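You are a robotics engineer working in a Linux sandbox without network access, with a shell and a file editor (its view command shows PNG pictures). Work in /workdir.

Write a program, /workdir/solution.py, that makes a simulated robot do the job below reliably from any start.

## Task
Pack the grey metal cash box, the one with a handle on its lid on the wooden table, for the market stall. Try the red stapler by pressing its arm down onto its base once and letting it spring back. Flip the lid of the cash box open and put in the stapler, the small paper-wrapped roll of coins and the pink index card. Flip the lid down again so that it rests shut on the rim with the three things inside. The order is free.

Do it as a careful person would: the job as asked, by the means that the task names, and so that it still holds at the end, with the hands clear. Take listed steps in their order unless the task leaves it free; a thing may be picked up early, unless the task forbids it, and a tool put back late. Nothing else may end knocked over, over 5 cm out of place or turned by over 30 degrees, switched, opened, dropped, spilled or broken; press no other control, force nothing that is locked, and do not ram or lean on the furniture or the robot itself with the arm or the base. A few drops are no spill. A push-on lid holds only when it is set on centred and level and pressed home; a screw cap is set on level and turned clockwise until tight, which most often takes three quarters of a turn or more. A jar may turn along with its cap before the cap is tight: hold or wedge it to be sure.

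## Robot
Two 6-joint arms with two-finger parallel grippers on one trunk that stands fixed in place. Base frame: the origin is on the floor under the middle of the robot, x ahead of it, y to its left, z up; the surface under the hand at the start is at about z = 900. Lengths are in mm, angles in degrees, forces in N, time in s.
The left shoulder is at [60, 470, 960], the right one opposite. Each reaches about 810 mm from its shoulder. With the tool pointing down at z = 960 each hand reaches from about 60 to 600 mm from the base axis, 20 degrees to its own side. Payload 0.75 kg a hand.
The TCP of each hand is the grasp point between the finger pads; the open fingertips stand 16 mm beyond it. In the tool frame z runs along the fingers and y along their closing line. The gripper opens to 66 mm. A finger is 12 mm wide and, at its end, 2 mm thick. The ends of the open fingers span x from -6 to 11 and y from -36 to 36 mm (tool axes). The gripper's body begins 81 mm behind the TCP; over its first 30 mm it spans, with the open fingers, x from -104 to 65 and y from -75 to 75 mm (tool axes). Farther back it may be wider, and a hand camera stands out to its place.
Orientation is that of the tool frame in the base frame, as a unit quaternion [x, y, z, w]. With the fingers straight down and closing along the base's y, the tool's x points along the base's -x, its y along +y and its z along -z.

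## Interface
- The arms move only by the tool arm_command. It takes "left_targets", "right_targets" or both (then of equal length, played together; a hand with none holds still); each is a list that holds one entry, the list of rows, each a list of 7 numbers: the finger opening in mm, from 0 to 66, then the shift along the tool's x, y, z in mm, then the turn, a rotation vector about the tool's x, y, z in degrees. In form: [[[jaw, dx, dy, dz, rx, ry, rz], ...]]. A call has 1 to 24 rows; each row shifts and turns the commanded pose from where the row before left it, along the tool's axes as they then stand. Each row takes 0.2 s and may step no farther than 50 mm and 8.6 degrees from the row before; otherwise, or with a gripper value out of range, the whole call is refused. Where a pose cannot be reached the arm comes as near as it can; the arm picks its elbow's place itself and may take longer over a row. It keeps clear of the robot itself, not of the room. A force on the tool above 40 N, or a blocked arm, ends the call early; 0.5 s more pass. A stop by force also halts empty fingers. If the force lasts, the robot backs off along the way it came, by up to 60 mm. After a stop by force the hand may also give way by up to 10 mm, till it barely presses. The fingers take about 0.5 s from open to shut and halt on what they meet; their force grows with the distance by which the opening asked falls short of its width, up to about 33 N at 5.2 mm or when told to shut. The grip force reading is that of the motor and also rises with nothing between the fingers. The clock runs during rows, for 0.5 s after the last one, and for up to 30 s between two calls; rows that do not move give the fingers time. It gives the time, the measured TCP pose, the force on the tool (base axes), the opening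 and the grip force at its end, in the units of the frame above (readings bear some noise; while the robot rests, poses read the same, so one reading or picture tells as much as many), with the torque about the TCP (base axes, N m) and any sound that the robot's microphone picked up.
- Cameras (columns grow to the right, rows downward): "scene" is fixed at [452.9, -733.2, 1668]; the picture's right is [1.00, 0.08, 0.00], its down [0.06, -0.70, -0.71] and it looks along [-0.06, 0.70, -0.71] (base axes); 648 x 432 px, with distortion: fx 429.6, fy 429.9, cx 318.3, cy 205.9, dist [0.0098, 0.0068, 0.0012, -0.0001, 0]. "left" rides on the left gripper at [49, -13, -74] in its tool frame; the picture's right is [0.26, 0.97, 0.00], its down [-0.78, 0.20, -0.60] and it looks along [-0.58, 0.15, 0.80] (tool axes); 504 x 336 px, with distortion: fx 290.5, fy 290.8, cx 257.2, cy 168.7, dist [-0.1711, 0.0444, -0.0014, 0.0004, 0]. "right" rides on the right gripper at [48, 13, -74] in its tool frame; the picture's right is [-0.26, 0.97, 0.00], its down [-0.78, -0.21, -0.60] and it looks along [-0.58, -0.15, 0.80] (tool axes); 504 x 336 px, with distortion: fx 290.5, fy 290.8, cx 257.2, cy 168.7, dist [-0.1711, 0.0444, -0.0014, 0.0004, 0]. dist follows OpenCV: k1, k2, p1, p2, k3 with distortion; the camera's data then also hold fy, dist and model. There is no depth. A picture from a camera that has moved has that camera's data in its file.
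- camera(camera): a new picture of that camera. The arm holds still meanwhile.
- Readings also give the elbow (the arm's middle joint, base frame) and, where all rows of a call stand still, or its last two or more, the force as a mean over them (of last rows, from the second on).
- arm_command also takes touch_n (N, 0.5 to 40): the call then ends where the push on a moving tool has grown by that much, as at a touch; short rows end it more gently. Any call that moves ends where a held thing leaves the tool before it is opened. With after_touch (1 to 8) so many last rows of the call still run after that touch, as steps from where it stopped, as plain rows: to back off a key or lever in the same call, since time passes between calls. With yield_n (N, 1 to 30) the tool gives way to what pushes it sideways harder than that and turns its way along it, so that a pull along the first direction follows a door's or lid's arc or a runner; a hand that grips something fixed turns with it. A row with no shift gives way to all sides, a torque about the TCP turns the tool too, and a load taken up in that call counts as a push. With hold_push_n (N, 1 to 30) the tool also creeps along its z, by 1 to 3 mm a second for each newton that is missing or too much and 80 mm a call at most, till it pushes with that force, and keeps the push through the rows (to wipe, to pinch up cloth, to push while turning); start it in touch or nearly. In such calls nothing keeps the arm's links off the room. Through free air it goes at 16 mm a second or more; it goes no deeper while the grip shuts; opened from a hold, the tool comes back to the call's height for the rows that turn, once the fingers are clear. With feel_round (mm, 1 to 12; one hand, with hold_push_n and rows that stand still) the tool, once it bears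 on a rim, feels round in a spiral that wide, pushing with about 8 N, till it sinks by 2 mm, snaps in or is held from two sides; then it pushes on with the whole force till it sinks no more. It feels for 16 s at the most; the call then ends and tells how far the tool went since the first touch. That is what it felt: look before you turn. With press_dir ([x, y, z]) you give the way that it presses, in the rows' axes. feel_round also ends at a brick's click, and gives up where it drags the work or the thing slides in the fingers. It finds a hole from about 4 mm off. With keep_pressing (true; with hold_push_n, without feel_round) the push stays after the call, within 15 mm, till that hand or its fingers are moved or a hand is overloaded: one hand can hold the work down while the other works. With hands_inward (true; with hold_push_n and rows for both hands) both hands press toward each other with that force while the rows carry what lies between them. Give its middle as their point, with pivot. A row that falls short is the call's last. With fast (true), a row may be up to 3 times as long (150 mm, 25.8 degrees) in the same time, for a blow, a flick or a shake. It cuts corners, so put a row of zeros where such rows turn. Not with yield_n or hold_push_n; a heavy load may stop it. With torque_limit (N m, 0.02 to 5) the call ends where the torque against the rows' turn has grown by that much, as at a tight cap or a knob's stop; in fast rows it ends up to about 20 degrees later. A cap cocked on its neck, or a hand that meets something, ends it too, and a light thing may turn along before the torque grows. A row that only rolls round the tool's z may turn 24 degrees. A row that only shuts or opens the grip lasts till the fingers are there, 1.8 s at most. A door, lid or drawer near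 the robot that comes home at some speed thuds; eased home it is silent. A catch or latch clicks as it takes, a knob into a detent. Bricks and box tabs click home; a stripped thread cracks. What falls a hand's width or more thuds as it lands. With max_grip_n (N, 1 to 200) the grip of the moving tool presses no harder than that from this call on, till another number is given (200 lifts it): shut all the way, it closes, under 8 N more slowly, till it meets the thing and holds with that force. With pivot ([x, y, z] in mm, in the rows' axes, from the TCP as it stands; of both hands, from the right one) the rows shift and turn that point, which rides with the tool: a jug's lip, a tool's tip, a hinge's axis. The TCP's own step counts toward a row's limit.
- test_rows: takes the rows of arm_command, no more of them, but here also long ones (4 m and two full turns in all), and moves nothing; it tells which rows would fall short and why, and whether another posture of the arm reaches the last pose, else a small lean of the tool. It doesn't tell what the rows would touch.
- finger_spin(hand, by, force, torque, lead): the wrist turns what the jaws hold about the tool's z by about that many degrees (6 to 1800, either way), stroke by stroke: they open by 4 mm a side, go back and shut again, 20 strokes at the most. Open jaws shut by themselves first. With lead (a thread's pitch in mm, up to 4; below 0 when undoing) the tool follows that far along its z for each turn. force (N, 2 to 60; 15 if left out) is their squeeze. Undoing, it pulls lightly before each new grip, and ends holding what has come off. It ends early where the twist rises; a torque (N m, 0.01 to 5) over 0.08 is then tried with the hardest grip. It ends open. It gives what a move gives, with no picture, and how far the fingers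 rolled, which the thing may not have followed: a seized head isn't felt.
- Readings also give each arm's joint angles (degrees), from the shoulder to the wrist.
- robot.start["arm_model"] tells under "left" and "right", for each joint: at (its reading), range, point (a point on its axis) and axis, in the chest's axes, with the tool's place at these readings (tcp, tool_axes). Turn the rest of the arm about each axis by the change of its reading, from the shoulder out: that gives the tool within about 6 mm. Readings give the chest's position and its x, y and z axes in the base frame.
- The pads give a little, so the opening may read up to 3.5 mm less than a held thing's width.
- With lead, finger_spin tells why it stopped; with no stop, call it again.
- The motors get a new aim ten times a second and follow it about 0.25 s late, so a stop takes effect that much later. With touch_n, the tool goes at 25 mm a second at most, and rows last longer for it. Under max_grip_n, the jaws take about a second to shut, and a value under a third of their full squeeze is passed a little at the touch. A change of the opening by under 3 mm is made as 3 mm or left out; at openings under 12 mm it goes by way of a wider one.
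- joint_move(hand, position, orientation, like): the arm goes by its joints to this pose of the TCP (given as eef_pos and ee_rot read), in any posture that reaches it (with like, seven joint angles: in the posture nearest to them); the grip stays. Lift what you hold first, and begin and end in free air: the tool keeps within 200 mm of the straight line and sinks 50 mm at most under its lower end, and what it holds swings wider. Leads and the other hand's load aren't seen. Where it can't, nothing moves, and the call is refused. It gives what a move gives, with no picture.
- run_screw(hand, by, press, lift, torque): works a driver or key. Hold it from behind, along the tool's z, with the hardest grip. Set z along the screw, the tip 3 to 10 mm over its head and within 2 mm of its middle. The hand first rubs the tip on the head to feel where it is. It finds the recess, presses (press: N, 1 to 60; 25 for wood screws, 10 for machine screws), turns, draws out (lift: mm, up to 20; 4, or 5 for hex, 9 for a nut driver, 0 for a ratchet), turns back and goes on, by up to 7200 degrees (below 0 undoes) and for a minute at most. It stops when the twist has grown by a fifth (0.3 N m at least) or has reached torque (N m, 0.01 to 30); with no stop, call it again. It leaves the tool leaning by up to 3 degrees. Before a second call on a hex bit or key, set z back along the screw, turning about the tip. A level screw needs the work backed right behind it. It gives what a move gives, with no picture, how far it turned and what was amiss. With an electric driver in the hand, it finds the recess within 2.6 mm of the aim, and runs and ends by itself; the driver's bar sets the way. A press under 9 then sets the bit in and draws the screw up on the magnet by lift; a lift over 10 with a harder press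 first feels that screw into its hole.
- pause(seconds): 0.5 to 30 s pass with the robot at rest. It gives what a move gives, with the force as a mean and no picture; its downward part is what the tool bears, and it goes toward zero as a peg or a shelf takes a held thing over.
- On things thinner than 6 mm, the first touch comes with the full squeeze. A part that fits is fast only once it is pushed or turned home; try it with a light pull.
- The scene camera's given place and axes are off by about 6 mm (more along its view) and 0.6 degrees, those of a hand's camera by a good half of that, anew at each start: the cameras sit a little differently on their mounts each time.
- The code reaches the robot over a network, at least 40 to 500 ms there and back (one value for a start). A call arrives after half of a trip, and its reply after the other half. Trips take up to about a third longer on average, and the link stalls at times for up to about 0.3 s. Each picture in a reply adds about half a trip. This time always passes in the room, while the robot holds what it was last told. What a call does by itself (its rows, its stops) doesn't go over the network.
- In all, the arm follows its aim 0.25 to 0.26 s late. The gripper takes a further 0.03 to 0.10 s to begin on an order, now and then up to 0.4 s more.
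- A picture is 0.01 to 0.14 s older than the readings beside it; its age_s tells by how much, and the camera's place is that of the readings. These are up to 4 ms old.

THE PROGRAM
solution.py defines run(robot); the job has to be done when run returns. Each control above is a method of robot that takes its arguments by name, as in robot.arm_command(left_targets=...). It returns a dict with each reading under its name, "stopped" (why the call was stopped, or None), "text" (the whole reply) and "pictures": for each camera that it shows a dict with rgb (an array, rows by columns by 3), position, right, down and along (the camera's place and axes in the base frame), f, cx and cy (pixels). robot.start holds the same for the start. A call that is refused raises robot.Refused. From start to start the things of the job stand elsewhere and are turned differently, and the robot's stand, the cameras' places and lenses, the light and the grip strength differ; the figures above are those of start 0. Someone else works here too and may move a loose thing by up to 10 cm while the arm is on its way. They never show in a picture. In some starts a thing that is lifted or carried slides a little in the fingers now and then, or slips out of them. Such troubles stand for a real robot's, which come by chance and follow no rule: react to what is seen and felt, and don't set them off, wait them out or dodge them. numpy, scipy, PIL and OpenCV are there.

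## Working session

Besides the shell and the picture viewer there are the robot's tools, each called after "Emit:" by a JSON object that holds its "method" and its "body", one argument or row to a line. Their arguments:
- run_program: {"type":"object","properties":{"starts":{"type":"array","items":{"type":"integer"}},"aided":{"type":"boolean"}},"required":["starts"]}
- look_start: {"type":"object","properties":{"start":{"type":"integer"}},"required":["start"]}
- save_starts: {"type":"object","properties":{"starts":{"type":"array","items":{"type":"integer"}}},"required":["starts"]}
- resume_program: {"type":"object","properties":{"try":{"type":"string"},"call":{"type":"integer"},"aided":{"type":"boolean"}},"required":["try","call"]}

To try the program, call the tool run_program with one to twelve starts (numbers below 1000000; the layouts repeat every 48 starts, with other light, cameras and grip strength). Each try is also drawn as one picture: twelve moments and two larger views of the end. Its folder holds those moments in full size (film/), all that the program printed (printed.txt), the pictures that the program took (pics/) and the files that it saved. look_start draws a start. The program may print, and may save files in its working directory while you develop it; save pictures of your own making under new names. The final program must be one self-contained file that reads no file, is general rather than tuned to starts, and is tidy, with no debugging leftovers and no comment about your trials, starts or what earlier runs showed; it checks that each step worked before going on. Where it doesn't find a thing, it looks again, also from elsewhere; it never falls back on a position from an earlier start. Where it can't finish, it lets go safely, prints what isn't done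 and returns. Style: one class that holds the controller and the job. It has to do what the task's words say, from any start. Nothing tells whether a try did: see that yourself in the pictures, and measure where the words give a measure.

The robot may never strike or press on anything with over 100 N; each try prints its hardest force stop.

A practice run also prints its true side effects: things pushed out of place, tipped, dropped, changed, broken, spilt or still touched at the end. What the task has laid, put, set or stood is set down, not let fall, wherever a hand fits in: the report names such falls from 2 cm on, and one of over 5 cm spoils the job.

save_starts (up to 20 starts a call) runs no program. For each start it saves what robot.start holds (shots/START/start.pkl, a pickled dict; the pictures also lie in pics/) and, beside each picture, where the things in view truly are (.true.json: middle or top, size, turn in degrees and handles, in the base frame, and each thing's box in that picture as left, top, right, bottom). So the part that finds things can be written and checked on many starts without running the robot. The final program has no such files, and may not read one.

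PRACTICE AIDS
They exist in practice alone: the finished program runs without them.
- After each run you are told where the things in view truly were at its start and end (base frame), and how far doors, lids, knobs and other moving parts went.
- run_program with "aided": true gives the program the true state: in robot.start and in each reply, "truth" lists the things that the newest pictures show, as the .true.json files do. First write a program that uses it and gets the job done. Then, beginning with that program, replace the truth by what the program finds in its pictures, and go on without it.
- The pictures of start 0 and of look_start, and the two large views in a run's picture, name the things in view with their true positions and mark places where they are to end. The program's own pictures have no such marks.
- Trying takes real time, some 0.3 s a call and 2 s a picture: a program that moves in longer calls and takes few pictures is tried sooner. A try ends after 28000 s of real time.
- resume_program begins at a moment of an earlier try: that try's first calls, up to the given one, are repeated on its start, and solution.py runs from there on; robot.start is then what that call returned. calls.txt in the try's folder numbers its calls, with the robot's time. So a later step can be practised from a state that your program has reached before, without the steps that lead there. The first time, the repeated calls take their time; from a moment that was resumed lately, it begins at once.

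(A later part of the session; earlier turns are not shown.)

```bash
cd /workdir && cat parts/h_look.py
```

```text
    # --------------------------------------------------------------- looking

    def picture(self, name):
        return self.make_view(name, self.robot.camera(camera=name)["pictures"][name])

    def in_sight(self, view, cameras, points):
        """Which points a camera would show, neither behind an arm nor behind the things."""
        seen = apply(inverse(cameras), points)
        pixels = self.pixels(view, seen).reshape(-1, len(points), 2)
        shown = (self.sample(view.hidden, pixels, 1) < 0.1).reshape(seen.shape[:-1])
        for name, pose, half in self.blocks(self.lid):
            outside = self.distances(points, pose, half) > 10
            if name == BOX or name == "lid" or name in self.things and outside.all():
                eyes = apply(inverse(pose), cameras[..., None, :3, 3])
                rays = apply(inverse(pose), points) - eyes + 1e-6
                hits = np.stack([(-np.array(half) - eyes) / rays, (half - eyes) / rays])
                enter, leave = hits.min(0).max(-1), hits.max(0).min(-1)
                shown &= (enter > leave) | (enter > 0.97) | (leave < 0)
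        return shown

    def share_in_sight(self, view, name):
        return self.in_sight(view, self.camera_pose(view), self.spots(name)).mean()

    def plan_look(self, arm, points, distance, near=None, azimuths=(-180, 180), tilts=(0, 45)):
        """Joints for a picture of points, from about a distance and if possible close to given joints."""
        near = self.true_joints(arm) if near is None else near
        middle, blocks = points.mean(0), self.blocks(self.lid)
        mount = arm.sight.mount @ motion(self.state[self.slots[arm.name, "mount"]])

        def cameras(azimuth, tilt, roll, away, nod):
            return shift(*middle) @ aimed(azimuth, tilt, roll) @ shift(z=-away) @ turn(X, nod)

        def recipe(*values):
            tools = cameras(*values) @ inverse(mount)
            missed = 1 - self.in_sight(arm.sight, cameras(*values), points).mean(-1)
            detour = np.square((self.joints_for(arm, tools) - near) / [40, 40, 40, 70, 70, 120]).sum(-1)
            return (self.slacks(arm, tools[:, None], OPEN, blocks),
                    8 * missed + 0.3 * detour + 3 * np.log(values[3] / distance) ** 2)

        bounds = [azimuths, tilts, (-270, 270), (0.7 * distance, 2.2 * distance), (-22, 8)]
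        plan = self.optimise(recipe, bounds, 300)
        plan.arm, plan.joints = arm, self.joints_for(arm, cameras(*plan.values) @ inverse(mount))
        return plan

    def look(self, *plans):
        """Carry out the best of some planned looks."""
        plan = self.best(plans, "there is no place to look from")
        self.take_turn(plan.arm)
        self.set_jaw(plan.arm, OPEN)
        self.travel(plan.arm, plan.joints)
        return self.picture(plan.arm.name)

    def observe(self, view, wanted=None):
        """Bring the estimate up to date with a picture. Tells whether the wanted thing shows in it."""
        for key, slots in self.slots.items():
            drift = 1.0 if key in self.things else 0.04 if key[1] == "offset" else 0
            self.covariance[slots, slots] += (3 * drift if key == wanted else drift) ** 2
        box = self.place_of(BOX)
        shown = wanted is not None and self.track(wanted, view, True)
        for name in (*PACKED, BOX):
            if name != wanted and self.things[name].found and self.share_in_sight(view, name) > 0.3:
                self.track(name, view)
        self.refine([view], self.thing_samples)
        self.follow_box(box)
        return shown

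    def follow_box(self, expected):
        """Where someone else has moved the box, that is its place from then on."""
        jump = self.place_of(BOX) - expected
        if np.hypot(*jump[:2]) > 40:
            self.box_home = self.box_home + jump

    def values_at(self, view, points, colour):
        """A colour map's values at rows of points, masked where they are hidden."""
        pixels = self.pixels(view, apply(inverse(self.camera_pose(view)), points))
        return np.ma.array(self.sample(view.maps[colour], pixels), mask=self.sample(view.hidden, pixels, 1) > 0.1)

    def lid_shows_shut(self, view):
        """A shut lid is plain grey, and its handle is the one line on it."""
        xs, ys = np.arange(-104.0, 105, 2), np.arange(-68.0, 69)
        points = apply(self.pose_of(BOX), np.stack(np.broadcast_arrays(xs, ys[:, None], LID_TOP + 3.5), -1))
        light = self.values_at(view, points, "light")
        lines = abs(light[6:-6] - (light[:-12] + light[12:]) / 2)
        handle, rest = lines[abs(ys[6:-6]) < 11][:, abs(xs) < 38].max(0), lines[:, abs(xs) > 60].max(0)
        if min(handle.count(), rest.count()) < 8:
            raise Setback("the top of the cash box is hidden")
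        return np.ma.median(handle) > 1.5 * np.ma.median(rest) and self.values_at(view, points, "cool").mean() > 0.92

    def fit_with_lid(self, view, angle):
        """Suppose the lid at an angle, and tell how well the box then fits a picture."""
        self.lid = angle
        return self.match_grid(BOX, view, self.place_of(BOX), (129, 129), 3, np.linspace(-24, 24, 17))[1].max()

    def inspect(self, arm=None):
        """Look at the box from above, and see whether its lid is open. Gives the picture."""
        inside = [(x, y, z) for x in np.linspace(-100, 100, 7) for y, z in ((-50, 25), (0, 25), (50, 25), (0, 85))]
        points = np.vstack([apply(self.pose_of(BOX), np.array(inside)), self.spots(BOX)])
        lid = self.lid
        try:
            for distance in (340, 420, 290):
                self.lid = LID_OPEN
                view = self.look(*(self.plan_look(each, points, distance, tilts=(0, 30))
                                   for each in ([arm] if arm else self.arms.values())))
                self.lid = max((0.0, LID_OPEN), key=partial(self.fit_with_lid, view))
                if (shown := self.observe(view, BOX)) and self.lid_shows_shut(view) == (self.lid == 0):
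                    lid = self.lid
                    break
        finally:
            self.lid = lid
        if not shown:
            self.rediscover(BOX)
            raise Setback("the cash box was not where it had been")
        return view

    def find(self, arm, name, near=None):
        """Have a close look at a thing, and search for it if it is gone. Gives the picture."""
        if self.things[name].found:
            for distance in (340, 420) if name == BOX else (190, 330):
                view = self.look(self.plan_look(arm, self.spots(name), distance, near))
                if self.observe(view, name):
                    return view
        self.rediscover(name)
        raise Setback(f"the {name} was not where it had been")

    def check_unmoved(self, name, planned):
        if abs(self.place_of(name) - planned).max() > 15:
            raise Setback(f"the {name} has been moved")

    def check_in_place(self, view, name):
        """See that a thing has stayed where it was, in a picture that may take in only a part of it."""
        planned = self.place_of(name)
        shown = self.observe(view, name if name != BOX and self.share_in_sight(view, name) > 0.8 else None)
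        self.check_unmoved(name, planned)
        if not shown and name != BOX:
            probes = np.array(self.things[name].probes)
            seen = self.in_sight(view, self.camera_pose(view), apply(self.pose_of(name), probes[:, :3]))
            share = np.average(seen, weights=probes[:, 3].clip(0))
            score = self.match_grid(name, view, self.place_of(name), (9, 9), 1.5, np.arange(-6, 7, 3))[1].max()
            if share > 0.15 and score < 0.4 * share:
                raise Setback(f"the {name} does not show where it was")

    def prepare(self, arm, name, poses):
        """Look at a thing, go to the first of the poses that a function gives, and look again. Gives the poses."""
        planned = self.place_of(name)
        self.find(arm, name, self.joints_for(arm, poses()[0]))
        self.check_unmoved(name, planned)
        self.travel(arm, self.joints_for(arm, poses()[0]))
        self.settle(arm)
        self.check_in_place(self.picture(arm.name), name)
        return poses()

    def scan(self):
        """Pictures of the whole front of the table, from somewhat different places each time."""
        for hand, middles in (("left", (310, 90)), ("right", (-420, -230, -40))):
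            for middle in middles:
                points = np.array([(x, middle + y, TABLE + 20) for x in np.linspace(290, 690 - abs(middle) / 3, 6)
                                   for y in np.linspace(-170, 170, 6)])
                yield self.look(self.plan_look(self.arms[hand], points + self.random.normal(0, 10, 3), 380, tilts=(0, 35)))

    def locate(self, name, views):
        self.discover(name, views)
        for view in views if self.things[name].found else []:
            self.track(name, view)

    def rediscover(self, name):
        self.things[name].found = False
        views, expected = [], self.place_of(name)
        for view in self.scan():
            self.observe(view)
            views.append(view)
        self.locate(name, views + [self.picture("scene")])
        if not self.things[name].found:
            raise Setback(f"the {name} is nowhere to be seen")
        if name == BOX:
            self.find_front(views)
            self.follow_box(expected)

    def edge_rises(self, view, xs, ys):
        """How plainly the table's wood begins at each x. From in front, the board's lower edge is what shows."""
        eye = self.camera_pose(view)[:3, 3]
        xs = np.arange(xs[0] - 3, xs[-1] + 20.5)
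        pixels = self.level_pixels(view, xs - BOARD * np.maximum(xs - eye[X], 0) / (eye[Z] - TABLE + BOARD), ys, TABLE)
        light, clear = self.sample(view.maps["light"], pixels), self.sample(view.hidden, pixels, 1) < 0.1
        colour = np.max([self.sample(view.maps[name], pixels) for name in ("pink", "red", "orange", "grey")], 0)
        wood = clear & (light > -0.3) & (light < 0.6) & (colour < 0.4)
        usable = [clear[i] & wood[i + 6:i + 24].all(0) for i in range(len(xs) - 23)]
        return np.array([max(np.percentile((light[i + 6] - light[i])[columns], 40), 0) if columns.sum() > 12 else 0
                         for i, columns in enumerate(usable)])

    def measure_edge(self, views, xs, ys):
        """Find the table's front edge within a range, where the pictures agree on it."""
        rises = sum(np.tanh(self.edge_rises(view, xs, ys)) for view in views)
        peak = np.convolve(rises, np.ones(7), "same").argmax()
        if rises[peak] < 0.1:
            raise Setback("the table's edge does not show")
        self.edge = np.average(xs, weights=rises ** 2 * (abs(xs - xs[peak]) < 7))

    def measure_tray(self, views):
        """Find how far to the left of the box the bare table goes, up to the next machine's tray."""
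        nearest = apply(self.pose_of(BOX), self.things[BOX].parts[0])[:, Y].max() + 25
        xs, ys = self.edge + np.arange(215.0, 330, 5), nearest + np.arange(0.0, 120, 2)
        bare = np.zeros(len(ys), bool)
        for view in views:
            pixels = self.level_pixels(view, xs, ys, TABLE)
            bare |= (self.sample(np.maximum(view.maps["cool"], view.hidden), pixels, 1) < 0.3).mean(0) > 0.7
        self.tray_side = ys[bare].max(initial=nearest)

    def lock_contrast(self, view):
        """The long side of the box that faces a camera (+1 or -1), and how its middle stands out, if it shows."""
        box, camera = self.pose_of(BOX), self.camera_pose(view)
        eye = (inverse(box) @ camera)[:3, 3]
        side = np.sign(eye[Y])
        points = apply(box, np.array([(middle + x, side * 84, 28 + z) for middle in (-26, 0, 26)
                                      for x in (-6, -3, 3, 6) for z in (-4, 0, 4)]))
        sharpness = view.focal[0] * (abs(eye[Y]) - 84) / np.square(eye - [0, side * 84, 28]).sum()
        if sharpness < 0.25 or not self.in_sight(view, camera, points).all():
            return side, None
        colours = np.log(self.sample(view.rgb, self.pixels(view, apply(inverse(camera), points))[None])[0] + 6)
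        left, middle, right = np.median(colours.reshape(3, -1, 3), axis=1)
        return side, min(np.linalg.norm(middle - left), np.linalg.norm(middle - right))

    def find_front(self, views):
        """Turn the box's frame so that its y points to the side with the lock."""
        for _ in range(4):
            votes = [side * np.clip(contrast / 0.14 - 1, -1, 1)
                     for side, contrast in map(self.lock_contrast, views) if contrast is not None]
            if abs(sum(votes)) > 0.55:
                self.state[self.slots[BOX][2]] += 180 * (sum(votes) < 0)
                return
            yaw = self.place_of(BOX)[2]
            wall = np.array([(x, 86, z) for x in (-60, -30, 0, 30, 60) for z in (20, 50)])
            views = views + [self.look(*(
                self.plan_look(arm, apply(self.pose_of(BOX), wall * [1, side, 1]), 280, None,
                               (yaw - 90 * side - 35, yaw - 90 * side + 35), (35, 65))
                for arm in self.arms.values() for side in (1, -1)))]
            self.observe(views[-1], BOX)
        raise Setback("the front of the cash box cannot be told from its back")

    def survey(self):
        """Find the things and the table's edge, and the errors of the arms and cameras along with them."""
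        views = [self.picture("scene"), *self.scan()]
        for arm in self.arms.values():
            self.fit_fingers(arm, views)
        for name in (CARD, STAPLER, COINS, BOX):
            self.locate(name, views)
        self.refine(views, self.thing_samples)
        if self.things[CARD].found:
            self.left_end = self.place_of(CARD)[Y] + 70
        self.measure_edge(views, np.arange(230.0, 450), np.arange(-450, self.left_end - 20, 4.0))
        self.discover(STAMP, views, 1)
        self.discover(PRESS, views, 3)
        if self.things[STAMP].found:
            self.right_end = min(self.place_of(STAMP)[Y] - 105, -440)
        if not self.things[BOX].found:
            raise Setback("the cash box is nowhere to be seen")
        self.measure_tray(views)
        self.find_front(views)
        self.box_home = self.place_of(BOX)
```

```bash
cd /workdir && cat parts/f_motion.py parts/g_room.py
```

```text
    # ---------------------------------------------------------------- moving
    # Goals are true joint angles. The commands add the joints' estimated errors, their
    # friction and sag, and a bias that is learned from where the arm comes to rest.

    def note(self, reply):
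        self.heard += str(reply.get("heard", ""))
        for arm in self.arms.values():
            arm.measured = shift(*reply[arm.name + "_eef_pos"])
            arm.measured[:3, :3] = Rotation.from_quat(reply[arm.name + "_ee_rot"]).as_matrix()
            arm.read = self.joints_for(arm, arm.measured)
            arm.width = reply[arm.name + "_grip_width"]

    def true_joints(self, arm):
        return arm.read + self.joint_errors(arm, self.weight_torques(arm, arm.read), self.state)

    def tool(self, arm):
        return self.tool_at(arm, self.true_joints(arm))

    def anchor(self, arm):
        """Make the commanded pose, which all rows start from, a known one."""
        arm.command = arm.measured
        self.note(self.robot.joint_move(hand=arm.name, position=arm.command[:3, 3].tolist(),
                                        orientation=Rotation.from_matrix(arm.command[:3, :3]).as_quat().tolist()))
        arm.goal = self.true_joints(arm)

    def send(self, arm, poses, fast=False):
        """Command tool poses, in rows of an allowed length."""
        rows = []
        for pose in poses:
            step = step_between(arm.command, pose)
            length = max(np.linalg.norm(step[:3]) / 49.9, np.linalg.norm(step[3:]) / 8.3) / (3 if fast else 1)
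            for left in range(int(length) + 1, 0, -1):
                step = step_between(arm.command, pose) / left
                rows.append([float(arm.jaw)] + step.tolist())
                arm.command = arm.command @ motion(step)
        for first in range(0, len(rows), 24):
            reply = self.robot.arm_command(**{arm.name + "_targets": [rows[first:first + 24]]}, fast=fast)
            self.note(reply)
            if reply["stopped"]:
                arm.command, arm.goal = arm.measured, self.true_joints(arm)
                if "measured" not in reply["stopped"]:
                    self.anchor(arm)
                raise Setback(reply["stopped"])

    def drive(self, arm, path, free=True):
        """Go through joint positions. In touch with something (not free), the misses teach nothing."""
        reference = self.true_joints(arm) if free else arm.goal
        commands = []
        for joints in path:
            moving = abs(joints - reference) > DEAD_BAND
            arm.heading = np.where(moving, np.sign(joints - reference), arm.heading)
            reference = np.where(moving | ((joints - reference) * arm.heading > 0), joints, reference)
            torques = self.weight_torques(arm, joints)
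            lag = (SAG * torques - (FRICTION + LOAD_FRICTION * abs(torques)) * arm.heading
                   + np.where(arm.heading > 0, *arm.bias))
            commands.append(self.tool_at(arm, joints - self.joint_errors(arm, torques, self.state) - lag))
        self.send(arm, commands)
        arm.goal = path[-1]
        if free:
            miss = np.clip(self.true_joints(arm) - arm.goal, -0.9, 0.9)
            arm.bias += np.where(miss * arm.heading < 0, 0.8, 0.4) * miss * [arm.heading > 0, arm.heading < 0]

    @staticmethod
    def eased(count):
        """Shares of a move's way, with short last steps."""
        return np.r_[np.arange(1, count), count - 0.5, count - 0.2, count] / count

    def glide(self, arm, poses, pace=20.0, free=True):
        """Go through one or more tool poses on straight lines, by about pace mm a row."""
        poses, last, way = np.reshape(poses, (-1, 4, 4)), self.tool_at(arm, arm.goal), []
        for number, pose in enumerate(poses, 1):
            step = step_between(last, pose)
            count = int(max(np.linalg.norm(step[:3]) / pace, np.linalg.norm(step[3:]) / 5)) + 1
            shares = self.eased(count) if number == len(poses) else np.arange(1, count + 1) / count
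            way.extend(last @ motion(shares[:, None] * step))
            last = pose
        path = self.joints_for(arm, np.array(way))
        if ((path < JOINT_LOW - JOINT_RESERVE) | (path > JOINT_HIGH + JOINT_RESERVE)).any():
            raise Setback("the way is out of reach")
        self.drive(arm, path, free)

    def settle(self, arm):
        """Correct what is left between the goal and where the tool rests."""
        for _ in range(3):
            miss = np.linalg.norm((self.tool(arm) - self.tool_at(arm, arm.goal))[:3, 3])
            if miss > 12:
                raise Setback("the hand has met something")
            if miss > 1.5:
                self.drive(arm, [arm.goal] * 2)

    def sink(self, arm, pose, most, lag=3.5):
        """Lower the tool to a pose and on, in short steps, till something holds it up by a lag. Tells if so."""
        self.glide(arm, shift(z=14) @ pose, 12)
        self.settle(arm)
        self.glide(arm, shift(z=1) @ pose, 4, False)
        for depth in range(2, most + 1, 3):
            before = (self.tool(arm) - pose)[Z, 3]
            self.glide(arm, shift(z=-depth) @ pose, free=False)
            height = (self.tool(arm) - pose)[Z, 3]
            if height + depth > lag and before - height < 1.5:
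                return True
        return False

    def set_jaw(self, arm, opening):
        if opening != arm.jaw:
            arm.jaw = opening
            self.send(arm, [arm.command] * 2)

    def grip(self, arm, name, widths):
        self.set_jaw(arm, 0)
        if not widths[0] <= arm.width <= widths[1]:
            raise Setback(f"the fingers missed the {name}")

    def back_off(self, arm):
        """Draw the tool back along its fingers, or straight up where the arm cannot do that."""
        tool = self.tool(arm)
        if self.attempt(partial(self.glide, arm, tool @ shift(z=-40), free=False)):
            self.glide(arm, shift(z=40) @ tool, free=False)

    def travel(self, arm, target):
        """Go to joint angles through free air, by a detour where the straight way is not clear."""
        start = self.true_joints(arm)
        jaw = max(arm.jaw, arm.width)
        shares = np.linspace(0, 1, 13)[:, None]

        def gaps(paths):
            return self.gaps(arm, paths, jaw, self.blocks(self.lid), load=self.load_balls(arm))

        ends = gaps(np.array([start, target]))
        wanted = np.minimum(ends[0] + 120 * shares[:, 0], ends[1] + 120 * (1 - shares[:, 0])).clip(None, 15) - 3

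        def bent(shares, *bulge):
            bulge = np.stack(bulge, -1)[..., None, :]
            return (start + shares * (target - start) + bulge[..., :6] * np.sin(np.pi * shares)
                    + bulge[..., 6:] * np.sin(2 * np.pi * shares))

        def recipe(*bulge):
            paths = bent(shares, *bulge)
            inside = np.minimum(paths - JOINT_LOW, JOINT_HIGH - paths) + JOINT_RESERVE
            return [inside / 2, (gaps(paths) - wanted) / 3], np.square(bulge).sum(0) / 1000

        bulge = np.zeros(12)
        if (gaps(bent(shares, *bulge)) < wanted).any():
            bulge = self.best([self.optimise(recipe, [(-45, 45)] * 6 + [(-20, 20)] * 6, 300)], "no clear way").values
        tools = self.tool_at(arm, bent(shares, *bulge))
        steps = np.array([step_between(*pair) for pair in zip(tools, tools[1:])])
        rows = np.maximum(np.linalg.norm(steps[:, :3], axis=1) / 36, np.linalg.norm(steps[:, 3:], axis=1) / 7)
        rows = np.r_[0, np.cumsum(rows + 1e-6)]
        marks = np.interp(self.eased(int(rows[-1]) + 1) * rows[-1], rows, shares[:, 0])
        self.drive(arm, bent(marks[:, None], *bulge))

    def take_turn(self, arm):
        """Park the other arm, so that this one has the table to itself."""
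        for other in self.arms.values():
            if other is not arm and abs(other.read - other.home).max() > 8:
                self.travel(other, other.home)

    # -------------------------------------------------------------- planning
    # A recipe turns a batch of trial values into slacks and a dislike. A slack under 0
    # rules a trial out; from 1 on it is comfortable.

    def blocks(self, lid, without=()):
        """Boxes that the arms keep clear of: name, pose and half sizes."""
        near, far = (self.edge, self.edge) if self.edge else (280, 400)
        fixed = [("table", (near, 1400), (-1200, 1200), (400, TABLE)),
                 ("stand", (-500, 195), (-700, 700), (400, 835)),
                 ("tray", (near + 190, 1400), (self.tray_side, 1200), (400, TABLE + 28)),
                 ("scales", (near + 20, 1400), (-1200, self.right_end), (400, TABLE + 22)),
                 ("binder", (near + 385, 1400), (self.tray_side, 1200), (400, 1800)),
                 ("wall", (near + (500 if self.things[PRESS].found else 385), 1400), (-1200, 1200), (400, 1800)),
                 ("shelves", (near + 150, 1400), (self.left_end, 1200), (400, 2000))]
        fixed += [("arm base", (0, 120), (y - 60, y + 60), (400, 1010)) for y in (470, -470)]
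        if not self.edge:
            fixed.append(("unseen", (near, 1400), (-1200, 1200), (400, TABLE + 150)))
        blocks = [(name, shift(*np.mean(spans, 1)), np.ptp(spans, axis=1) / 2) for name, *spans in fixed]
        for name, thing in self.things.items():
            if thing.found and name not in without:
                pose = self.pose_of(name)
                blocks += [(name, pose @ shift(*middle), half) for middle, half in thing.blocks]
                if name == BOX:
                    blocks.append(("floor", pose, (119, 78, BOX_FLOOR)))
                    blocks += [(other, pose @ inside @ shift(*middle), half)
                               for other, inside in self.packed.items() for middle, half in self.things[other].blocks]
                    pose = pose @ hinged(lid)
                    blocks += [("lid", pose @ shift(*middle), half) for middle, half in LID_BLOCKS]
        return [block for block in blocks if block[0] not in without]

    @contextmanager
    def supposing(self, place):
        """Plan as if the box stood at another place."""
        true_place, self.state[self.slots[BOX]] = self.place_of(BOX), place
        try:
            yield
        finally:
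            self.state[self.slots[BOX]] = true_place

    def load_balls(self, arm):
        """The balls of what the arm carries, in the tool's frame."""
        if arm.load is None:
            return np.zeros((0, 4))
        balls = self.things[arm.load].balls
        return np.c_[apply(arm.grip, balls[:, :3]), balls[:, 3]]

    @staticmethod
    def distances(points, pose, half):
        """How far points lie outside a box (below 0: inside)."""
        to_box = inverse(pose).astype(np.float32)
        local = to_box[:3, :3] @ points.reshape(-1, 3).T
        local += to_box[:3, 3:]
        np.abs(local, out=local)
        local -= np.float32(half)[:, None]
        inside = np.minimum(local.max(0), 0)
        np.maximum(local, 0, out=local)
        return (inside + np.sqrt(np.einsum("ij,ij->j", local, local))).reshape(points.shape[:-1])

    def gaps(self, arm, joints, jaw, blocks, touch=None, load=np.zeros((0, 4))):
        """The least room around the arm, beyond a margin that grows away from the fingertips.

        touch tells, by a block's name, up to how many mm from their tips the fingers may touch it.
        """
        balls = self.hand_balls(jaw)
        centres, radii = self.arm_balls(arm, joints, np.vstack([balls, load]))
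        depths = np.r_[TIP - balls[:, Z], np.full(len(radii) - len(balls), 300)]
        depths[len(balls):len(balls) + len(load)] = 45
        radii = radii + np.interp(depths, [0, 110, 300], [1, 5, 12])
        self.swept.append((centres, radii))
        trials = np.moveaxis(centres.astype(np.float32), (-2, -3), (0, 1)).reshape(len(radii), joints.shape[-2], -1, 3)
        trials, radii = np.ascontiguousarray(trials), np.float32(radii)[:, None]
        middles = trials.mean(2)
        reaches = np.sqrt(np.square(trials - middles[:, :, None]).sum(-1).max(2)) + radii
        rooms = np.full(trials.shape[:-1], AMPLE, np.float32)
        for name, pose, half in blocks:
            near = self.distances(middles, pose, half) < reaches + AMPLE
            near &= depths[:, None] >= (touch or {}).get(name, 0)
            rooms[near] = np.minimum(rooms[near], self.distances(trials[near], pose, half) - (radii * near)[near, None])
        return rooms.min(0).T.reshape(joints.shape[:-1])

    def slacks(self, arm, poses, jaw, blocks, touch=None):
        """Slacks of a run of tool poses: joint ranges, joint jumps and room."""
        joints = self.joints_for(arm, poses)
        inside = np.minimum(joints - JOINT_LOW, JOINT_HIGH - joints) / JOINT_EASE
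        jumps = (70 - abs(np.diff(joints, axis=-2))) / 25
        near = inside.min((-2, -1)) > -1
        room = np.full(len(joints), -2.0)
        if near.any():
            room[near] = self.gaps(arm, joints[near], jaw, blocks, touch).min(-1) / 10
        return [inside.min(-2), jumps.min((-2, -1), initial=1), room]

    def thing_slack(self, name, poses, blocks, margin=0.0):
        """Slack of the room around a thing that is moved through poses, apart from what it lies on."""
        balls = self.things[name].balls
        centres = apply(poses, balls[:, :3]).astype(np.float32)
        self.swept.append((centres, balls[:, 3] + margin))
        rooms = [(self.distances(centres, pose, half) - balls[:, 3] - margin).min((-2, -1))
                 for block, pose, half in blocks if block not in ("table", "floor", "stand", CARD)]
        return np.min(rooms, 0, initial=12) / 12

    def optimise(self, recipe, bounds, count=500):
        """Breed the best values within bounds. The plan also holds the balls that its motions sweep."""
        low, high = np.array(bounds, float).T
        values = self.random.uniform(low, high, (3 * count, len(low)))
        for spread in np.geomspace(0.3, 0.012, 7 + len(low)):
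            self.swept = []
            slacks, dislike = recipe(*values.T)
            slacks = np.hstack([np.reshape(slack, (len(values), -1)) for slack in slacks])
            costs = (np.clip(1 - slacks, 0, 1) ** 2 + 8 * np.maximum(0.25 - slacks, 0) + 3 * (slacks < 0)).sum(1) + dislike
            order = np.argsort(costs)[:count // 20]
            plan = SimpleNamespace(values=values[order[0]], cost=costs[order[0]], slack=slacks[order[0]].min())
            values = np.repeat(values[order], 20, axis=0)
            changed, crossed = self.random.random((2, *values.shape)) < [[[min(3 / len(low), 0.5)]], [[0.15]]]
            changed[::20] = crossed[::20] = False
            values = np.where(crossed, self.random.permutation(values), values)
            values = np.clip(values + changed * self.random.normal(size=values.shape) * spread * (high - low), low, high)
        self.swept = []
        recipe(*plan.values[:, None])
        plan.swept = [np.c_[centres.reshape(-1, 3), np.resize(radii, centres.size // 3)] for centres, radii in self.swept]
        return plan

    def plans(self, recipe, bounds):
        """The best plan of each arm that has one, for a recipe that takes the arm first."""
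        plans = []
        for arm in self.arms.values():
            plans.append(self.optimise(partial(recipe, arm), bounds))
            plans[-1].arm = arm
        return [plan for plan in plans if plan.slack >= 0]

    @staticmethod
    def best(plans, complaint="there is no way"):
        plans = [plan for plan in plans if plan.slack >= 0]
        if not plans:
            raise Setback(complaint)
        return min(plans, key=lambda plan: plan.cost)

    @staticmethod
    def least_cost(plans):
        return min((plan.cost for plan in plans), default=np.inf)
```

```bash
cd /workdir && cat parts/i_things.py parts/j_card.py
```

```text
    # ------------------------------------------------------ stapler and coins

    def press_poses(self, *leaning):
        """Tool poses well over the stapler's nose, just over it, and with its arm down."""
        return self.pose_of(STAPLER) @ shift([52, 52, 54], 0, [90, 62, 38]) @ downward(*columns(*leaning)) @ tips()

    def plan_press(self):
        blocks = self.blocks(self.lid, [STAPLER])

        def recipe(arm, pitch, roll, flip):
            slacks = self.slacks(arm, self.press_poses(pitch, roll, flip), 14, blocks)
            return slacks, (pitch / 30) ** 2 + (roll / 25) ** 2

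        return self.plans(recipe, [(-28, 28), (-24, 24), (0, 1)])

    def try_stapler(self):
        """Press the stapler's arm down step by step, till it is low and goes no further, and let it spring back."""
        if not self.things[STAPLER].found:
            self.rediscover(STAPLER)
        plans = self.plan_press()
        if not plans:
            self.set_aside(STAPLER)
        plan = self.best(plans or self.plan_press(), "the stapler cannot be pressed")
        arm = plan.arm
        over, on, down = self.prepare(arm, STAPLER, partial(self.press_poses, *plan.values))
        self.set_jaw(arm, 14)
        self.glide(arm, on, 10)
        self.settle(arm)
        self.check_in_place(self.picture(arm.name), STAPLER)
        left, self.heard = np.inf, ""
        for depth in (8, 16, 22, 28, 34, 40, 46, 52, 58, 64):
            stopped = self.attempt(partial(self.glide, arm, shift(z=-depth) @ on, free=False))
            left, before = min(left, (self.tool(arm) - down)[Z, 3]), left
            self.pressed = "thud" in self.heard or -8 < left < 8 and (before - left < 0.8 or bool(stopped))
            if self.pressed or stopped or left < -8:
                break
        self.glide(arm, over, 10, False)
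        if not self.pressed:
            raise Setback("the stapler's arm did not go down onto its base")

    @staticmethod
    def grasp(name, along, pitch, roll, flip):
        """The tool's pose in the frame of the stapler or the coin roll."""
        height, depth = (43, 21) if name == STAPLER else (12.5, 8 - abs(roll) / 6)
        return shift(along, 0, height) @ downward(pitch, roll, flip) @ tips(-depth)

    @staticmethod
    def awkwardness(along, pitch, roll, _):
        return (along / 20) ** 2 + (pitch / 55) ** 2 + (roll / 35) ** 2

    def handling_slacks(self, arm, name, pose, grasp, blocks, taking):
        """Slacks of taking a thing up from a pose, or of setting it down there."""
        tool = pose @ grasp
        poses = stacked(shift(z=LIFT) @ tool, shift(z=LIFT / 2) @ tool, tool, tool @ shift(z=-25),
                        tool @ shift(z=-BACK_OFF))
        jaw = GRIPS[name].taking if taking else GRIPS[name].leaving
        slacks = self.slacks(arm, poses, jaw, blocks, touch=dict.fromkeys(("table", "floor", CARD), 22))
        return slacks if taking else slacks + [self.thing_slack(name, stacked(pose, shift(z=LIFT) @ pose), blocks)]

    def in_box(self, x, y, yaw):
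        return self.pose_of(BOX) @ shift(x, y, BOX_FLOOR) @ turn(Z, yaw)

    def plan_packing(self, name, take=True, reserved=()):
        """Plans to take the stapler or the coin roll and to put it into the open box, if possible off some balls."""
        blocks = self.blocks(LID_OPEN, [name])

        def recipe(arm, x, y, yaw, *values):
            spot, grasp = self.in_box(x, y, yaw), self.grasp(name, *values)
            slacks = self.handling_slacks(arm, name, spot, grasp, blocks, False)
            if take:
                slacks += self.handling_slacks(arm, name, self.pose_of(name), grasp, blocks, True)
            return slacks, self.awkwardness(*values) + np.maximum(8 - self.room_among(name, spot, reserved), 0) / 6

        return self.plans(recipe, [(-95, 95), (-55, 55), (-200, 200)] + GRIPS[name].bounds)

    def room_among(self, name, pose, balls):
        """The least room between a thing at a pose and some balls."""
        middle, half = self.things[name].blocks[0]
        balls = np.vstack([np.zeros((0, 4)), *balls])
        balls = balls[balls[:, Z] - balls[:, 3] < TABLE + 2 * half[Z] + AMPLE]
        room = self.distances(apply(inverse(pose), balls[:, :3]), shift(*middle), half) - balls[:, 3]
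        return room.min(-1, initial=2 * AMPLE)

    def plan_staging(self, name, next_arm, next_bounds, next_blocks, avoid):
        """Plans to set a thing down elsewhere: clear of some balls, and where a given arm can take it later."""
        blocks, balls = self.blocks(self.lid, [name]), self.things[name].balls

        def recipe(arm, x, y, yaw, *values):
            spot, grasp = lying(x, y, yaw), self.grasp(name, *values[:4])
            next_grasp = turn(Z, 180 * np.round(values[4])) @ self.grasp(name, *values[5:])
            slacks = self.handling_slacks(arm, name, self.pose_of(name), grasp, blocks, True)
            slacks += self.handling_slacks(arm, name, spot, grasp, blocks, False)
            slacks += self.handling_slacks(next_arm, name, spot, next_grasp, next_blocks, True)
            centres = apply(spot, balls[:, :3])
            rooms = [centres[..., X] - self.edge + 5, self.left_end - 30 - centres[..., Y],
                     self.distances(centres, self.pose_of(BOX), (125, 84, 80))]
            slacks += [(room - balls[:, 3]).min(-1) / AMPLE for room in rooms]
            if self.things[CARD].found:
                room = self.distances(centres, self.pose_of(CARD), (63.5, 38, 60)) - balls[:, 3]
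                slacks.append(np.maximum(room.min(-1) / AMPLE, 0))
            return slacks + [self.room_among(name, spot, avoid) / AMPLE - 0.3], self.awkwardness(*values[:4])

        spots = [(self.edge + 25, self.edge + 300), (self.right_end, self.left_end), (-200, 200)]
        return self.plans(recipe, spots + GRIPS[name].bounds + [(0, 1)] + next_bounds)

    def take(self, arm, name, poses):
        """Take a thing up. A function gives the tool's poses: before it, close to it, at it and lifted."""
        _, close, there, lifted = self.prepare(arm, name, poses)
        self.set_jaw(arm, GRIPS[name].taking)
        self.glide(arm, close)
        self.settle(arm)
        self.check_in_place(self.picture(arm.name), name)
        self.glide(arm, there, 8)
        self.grip(arm, name, GRIPS[name].widths)
        arm.load, arm.taken, self.things[name].found = name, there, False
        self.glide(arm, lifted, 12)
        if not self.holds(arm):
            raise Setback(f"the {name} has slipped from the fingers")

    def holds(self, arm):
        return arm.width >= GRIPS[arm.load].widths[0]

    def put(self, arm, tool):
        """Carry the load to a pose of the tool, lower it till it rests and let go."""
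        box = self.place_of(BOX)
        self.travel(arm, self.joints_for(arm, shift(z=LIFT) @ tool))
        self.observe(self.picture(arm.name))
        self.check_unmoved(BOX, box)
        self.sink(arm, tool, 8)
        if (self.tool(arm) - tool)[Z, 3] > 12:
            raise Setback(f"the {arm.load} has met something on its way down")
        self.let_go(arm)
        self.glide(arm, self.tool(arm) @ shift(z=-BACK_OFF), 12, False)

    def let_go(self, arm):
        name, arm.load = arm.load, None
        self.believe(name, place_in(self.tool(arm) @ arm.grip), 12)
        self.set_jaw(arm, GRIPS[name].leaving)

    def move_thing(self, name, plan, spot):
        """Carry out a plan for the stapler or the coin roll. A function gives the pose for its first values."""
        arm, grasp = plan.arm, self.grasp(name, *plan.values[3:7])

        def poses():
            tool = self.pose_of(name) @ grasp
            return tool @ shift(z=-BACK_OFF), tool @ shift(z=-25), tool, shift(z=LIFT) @ tool

        arm.grip = inverse(grasp)
        self.take(arm, name, poses)
        self.put(arm, spot(*plan.values[:3]) @ grasp)

    def set_aside(self, name, avoid=(), stand=None):
        """Move a thing out of some balls' way, to where it can be packed from; if need be, by way of both arms."""
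        with self.supposing(self.place_of(BOX) if stand is None else stand):
            packings, later = self.plan_packing(name, take=False), self.blocks(LID_OPEN, [name])
        packer = self.best(packings, f"the {name} cannot be put into the box").arm

        def direct():
            for packing in packings:
                bounds = [(value, value) for value in packing.values[3:]]
                for plan in self.plan_staging(name, packing.arm, bounds, later, avoid):
                    plan.cost += packing.cost
                    yield plan

        plans = list(direct())
        if self.least_cost(plans) > 5:
            relay = self.plan_staging(name, packer, GRIPS[name].bounds, self.blocks(self.lid, [name]), ())
            if self.least_cost(relay) < self.least_cost(plans) - 4:
                self.restage(name, relay)
                plans = list(direct())
        self.restage(name, plans)

    def restage(self, name, plans):
        plan = self.best(plans, f"there is no other place for the {name}")
        self.move_thing(name, plan, lying)
        self.find(plan.arm, name)

    def loose(self):
        """The things that still lie on the table and may be set aside."""
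        return [name for name in (STAPLER, COINS) if self.things[name].found]

    def easiest(self, planner, complaint):
        """A planner's best plan; where the loose things make that much harder, the best one without them."""
        plans = planner(())
        if self.least_cost(plans) > 2.5 and self.loose():
            free = planner(self.loose())
            plans = free if self.least_cost(free) < self.least_cost(plans) - 1.5 else plans
        return self.best(plans, complaint)

    def in_the_way(self, swept):
        return [name for name in self.loose() if self.room_among(name, self.pose_of(name), swept) < 0]

    def clear_way(self, planner, complaint):
        """A planner's easiest plan, with the things set aside that are in its way."""
        plan = self.easiest(planner, complaint)
        for name in self.in_the_way(plan.swept):
            self.set_aside(name, plan.swept)
        return plan

    def pack_thing(self, name):
        last = self.plan_packing(STAPLER) if name == COINS and STAPLER in self.loose() else []
        reserved = self.best(last).swept if last else ()
        plans = self.plan_packing(name, reserved=reserved)
        if not plans:
            self.set_aside(name)
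            plans = self.plan_packing(name, reserved=reserved)
        self.move_thing(name, self.best(plans, f"the {name} cannot be brought into the box"), self.in_box)

    # ------------------------------------------------------------------- card
    # The card is slid part way over the table's edge, pinched there by its faces, and laid
    # into the box with its far edge first.

    def drag_poses(self, inside, y, *leaning):
        """Poses of the tool and of the card, from over where it lies to a place some way inside the table's edge."""
        x, start, yaw = self.place_of(CARD)
        y, *leaning = columns(y, *leaning)
        shares, heights = np.r_[0, np.linspace(0, 1, 6), 1], np.r_[50, np.ones(6), 50]
        x, y = x + shares * (self.edge + inside - x), start + shares * (y - start)
        return lying(x + 12, y, 0, heights) @ aimed(*leaning) @ tips(), lying(x, y, yaw)

    def pinch_poses(self, card, out, aside, azimuth, dip, flip, inward):
        """Tool poses on the way to the card and away with it, and the tool's pose in the held card's frame."""
        point = shift(self.edge - out, card[..., Y, 3] + aside, TABLE + 0.5)
        pinch = shift(z=10) @ point @ sidelong(azimuth, dip, flip) @ tips()
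        poses = stacked(pinch @ shift(z=-BACK_OFF), pinch @ shift(z=-25), pinch, shift(inward, 0, LIFT + 20) @ pinch)
        return poses, inverse(card) @ point @ sidelong(azimuth, 0, flip) @ tips()

    def pinch_slacks(self, arm, card, values, blocks):
        poses, grasp = self.pinch_poses(card, *values)
        point = apply(grasp @ inverse(tips()), np.zeros((1, 3)))[..., 0, :]
        inset = np.minimum(63.5 - abs(point[..., X]), 38 - abs(point[..., Y]))
        fingers = self.hand_balls(GRIPS[CARD].taking)
        centres = apply(inverse(card) @ poses[..., 2, :, :], fingers[:, :3])
        room = (self.distances(centres, np.eye(4), (63.5, 38, 1)) - fingers[:, 3]).min(-1)
        lever = np.cross(grasp[..., :3, Z], point)[..., Z]
        slacks = self.slacks(arm, poses, GRIPS[CARD].taking, blocks) + [(inset - 8) / 7, room / 6]
        return slacks, (lever / 50) ** 2 + (1 - values[-1] / 45) ** 2 / 2, grasp

    @staticmethod
    def laying_poses(grasp, spot, dip):
        """Poses of the card, on its far edge at a spot, and of the tool: over it, there and backed off."""
        azimuth = bearing(grasp[..., Y, Z], grasp[..., X, Z])
        far = 63.5 * abs(grasp[..., X, Z]) + 38 * abs(grasp[..., Y, Z])
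        edge = turn(Z, azimuth) @ shift(far)
        card = spot @ edge @ turn(Y, dip) @ inverse(edge)
        tool = card @ grasp
        return card, stacked(shift(z=LIFT) @ tool, tool, tool @ shift(z=-BACK_OFF))

    def laying_slacks(self, arm, grasp, spot, dip, blocks):
        card, poses = self.laying_poses(grasp, spot, dip)
        room = self.thing_slack(CARD, stacked(spot, card, shift(z=LIFT) @ card), blocks) + 0.25
        return self.slacks(arm, poses, GRIPS[CARD].leaving, blocks) + [room, (45 - (card - spot)[..., Z, 3]) / 15]

    def card_recipe(self, card, blocks, arm, *values):
        slacks, dislike, grasp = self.pinch_slacks(arm, card, values[:6], blocks)
        return slacks + self.laying_slacks(arm, grasp, self.in_box(*values[6:9]), values[9], blocks), dislike

    def plan_pinch(self, without):
        """Plans to pinch the card where it lies and to lay it into the box."""
        blocks = self.blocks(LID_OPEN, [CARD, *without])
        return self.plans(partial(self.card_recipe, self.pose_of(CARD), blocks), PINCH + LAYING)

    def plan_drag(self, without):
        """Plans to slide the card to a place from which one of the arms can pack it."""
        blocks, (_, start, yaw) = self.blocks(LID_OPEN, [CARD, *without]), self.place_of(CARD)

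        def way_slack(y):
            return self.thing_slack(CARD, self.drag_poses(CARD_INSIDE, y, 0, 0, 0)[1][..., 2:, :, :], blocks)

        def onward(arm, y, *values):
            slacks, dislike = self.card_recipe(lying(self.edge + CARD_INSIDE, y, yaw), blocks, arm, *values)
            return slacks + [way_slack(y)], dislike + abs(y - start) / 300

        def recipe(arm, azimuth, tilt, roll):
            poses = self.drag_poses(CARD_INSIDE, pinch.values[0], azimuth, tilt, roll)[0]
            return self.slacks(arm, poses, 0, blocks, touch={"table": 30}), (tilt / 25) ** 2

        pinches = self.plans(onward, [(start - 330, min(start + 60, self.left_end - 70))] + PINCH + LAYING)
        pinch = min(pinches, key=lambda plan: plan.cost, default=None)
        plans = self.plans(recipe, [(-180, 180), (0, 30), (-200, 200)]) if pinch else []
        for plan in plans:
            plan.values, plan.cost = np.r_[pinch.values[0], plan.values], plan.cost + pinch.cost
            plan.swept += pinch.swept
        return plans

    def drag_card(self, plan, inside):
        """Slide the card with the fingertips, then see how it lies to the table's edge."""
        arm = plan.arm
        poses = self.prepare(arm, CARD, lambda: self.drag_poses(inside, *plan.values)[0])
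        self.set_jaw(arm, 0)
        if not self.sink(arm, poses[1], 20, 5):
            raise Setback("the fingers did not meet the card")
        start, card = self.tool(arm), self.pose_of(CARD)
        pressing = shift(z=(self.tool_at(arm, arm.goal) - poses[1])[Z, 3])
        try:
            self.glide(arm, pressing @ poses[-2], 8, False)
        finally:
            self.believe(CARD, place_in(shift(*(self.tool(arm) - start)[:2, 3]) @ card), 12)
        self.glide(arm, shift(z=50) @ self.tool(arm), free=False)
        view = self.find(arm, CARD)
        xs, ys = np.round(self.edge) + np.arange(-10, 11.0), np.arange(self.place_of(CARD)[Y] - 200, self.left_end, 2.0)
        self.attempt(partial(self.measure_edge, [view], xs, ys))

    def pack_card(self):
        if self.place_of(CARD)[X] > self.edge + CARD_INSIDE + 8 or not self.plan_pinch(self.loose()):
            plan = self.clear_way(self.plan_drag, "the card cannot be slid to a good place")
            self.drag_card(plan, CARD_INSIDE + 22)
            self.drag_card(plan, CARD_INSIDE)
        plan = self.clear_way(self.plan_pinch, "the card cannot be taken from where it lies")
        arm, (_, grasp) = plan.arm, self.pinch_poses(self.pose_of(CARD), *plan.values[:6])
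        arm.grip = inverse(grasp)
        self.take(arm, CARD, lambda: self.pinch_poses(self.pose_of(CARD), *plan.values[:6])[0])
        self.put(arm, self.laying_poses(grasp, self.in_box(*plan.values[6:9]), plan.values[9])[1][1])

    def plan_laying_back(self, arm):
        """The tool's pose that lays the held card on the table, well inside its edge."""
        grasp, blocks = inverse(arm.grip), self.blocks(self.lid)

        def recipe(x, y, yaw, dip):
            return self.laying_slacks(arm, grasp, lying(x, y, yaw), dip, blocks), abs(y - arm.taken[Y, 3]) / 200

        bounds = [(self.edge + 50, self.edge + 110), (self.right_end, self.left_end - 70), (-200, 200), (24, 45)]
        x, y, yaw, dip = self.best([self.optimise(recipe, bounds)], "there is no place for the card").values
        return self.laying_poses(grasp, lying(x, y, yaw), dip)[1][1]
```

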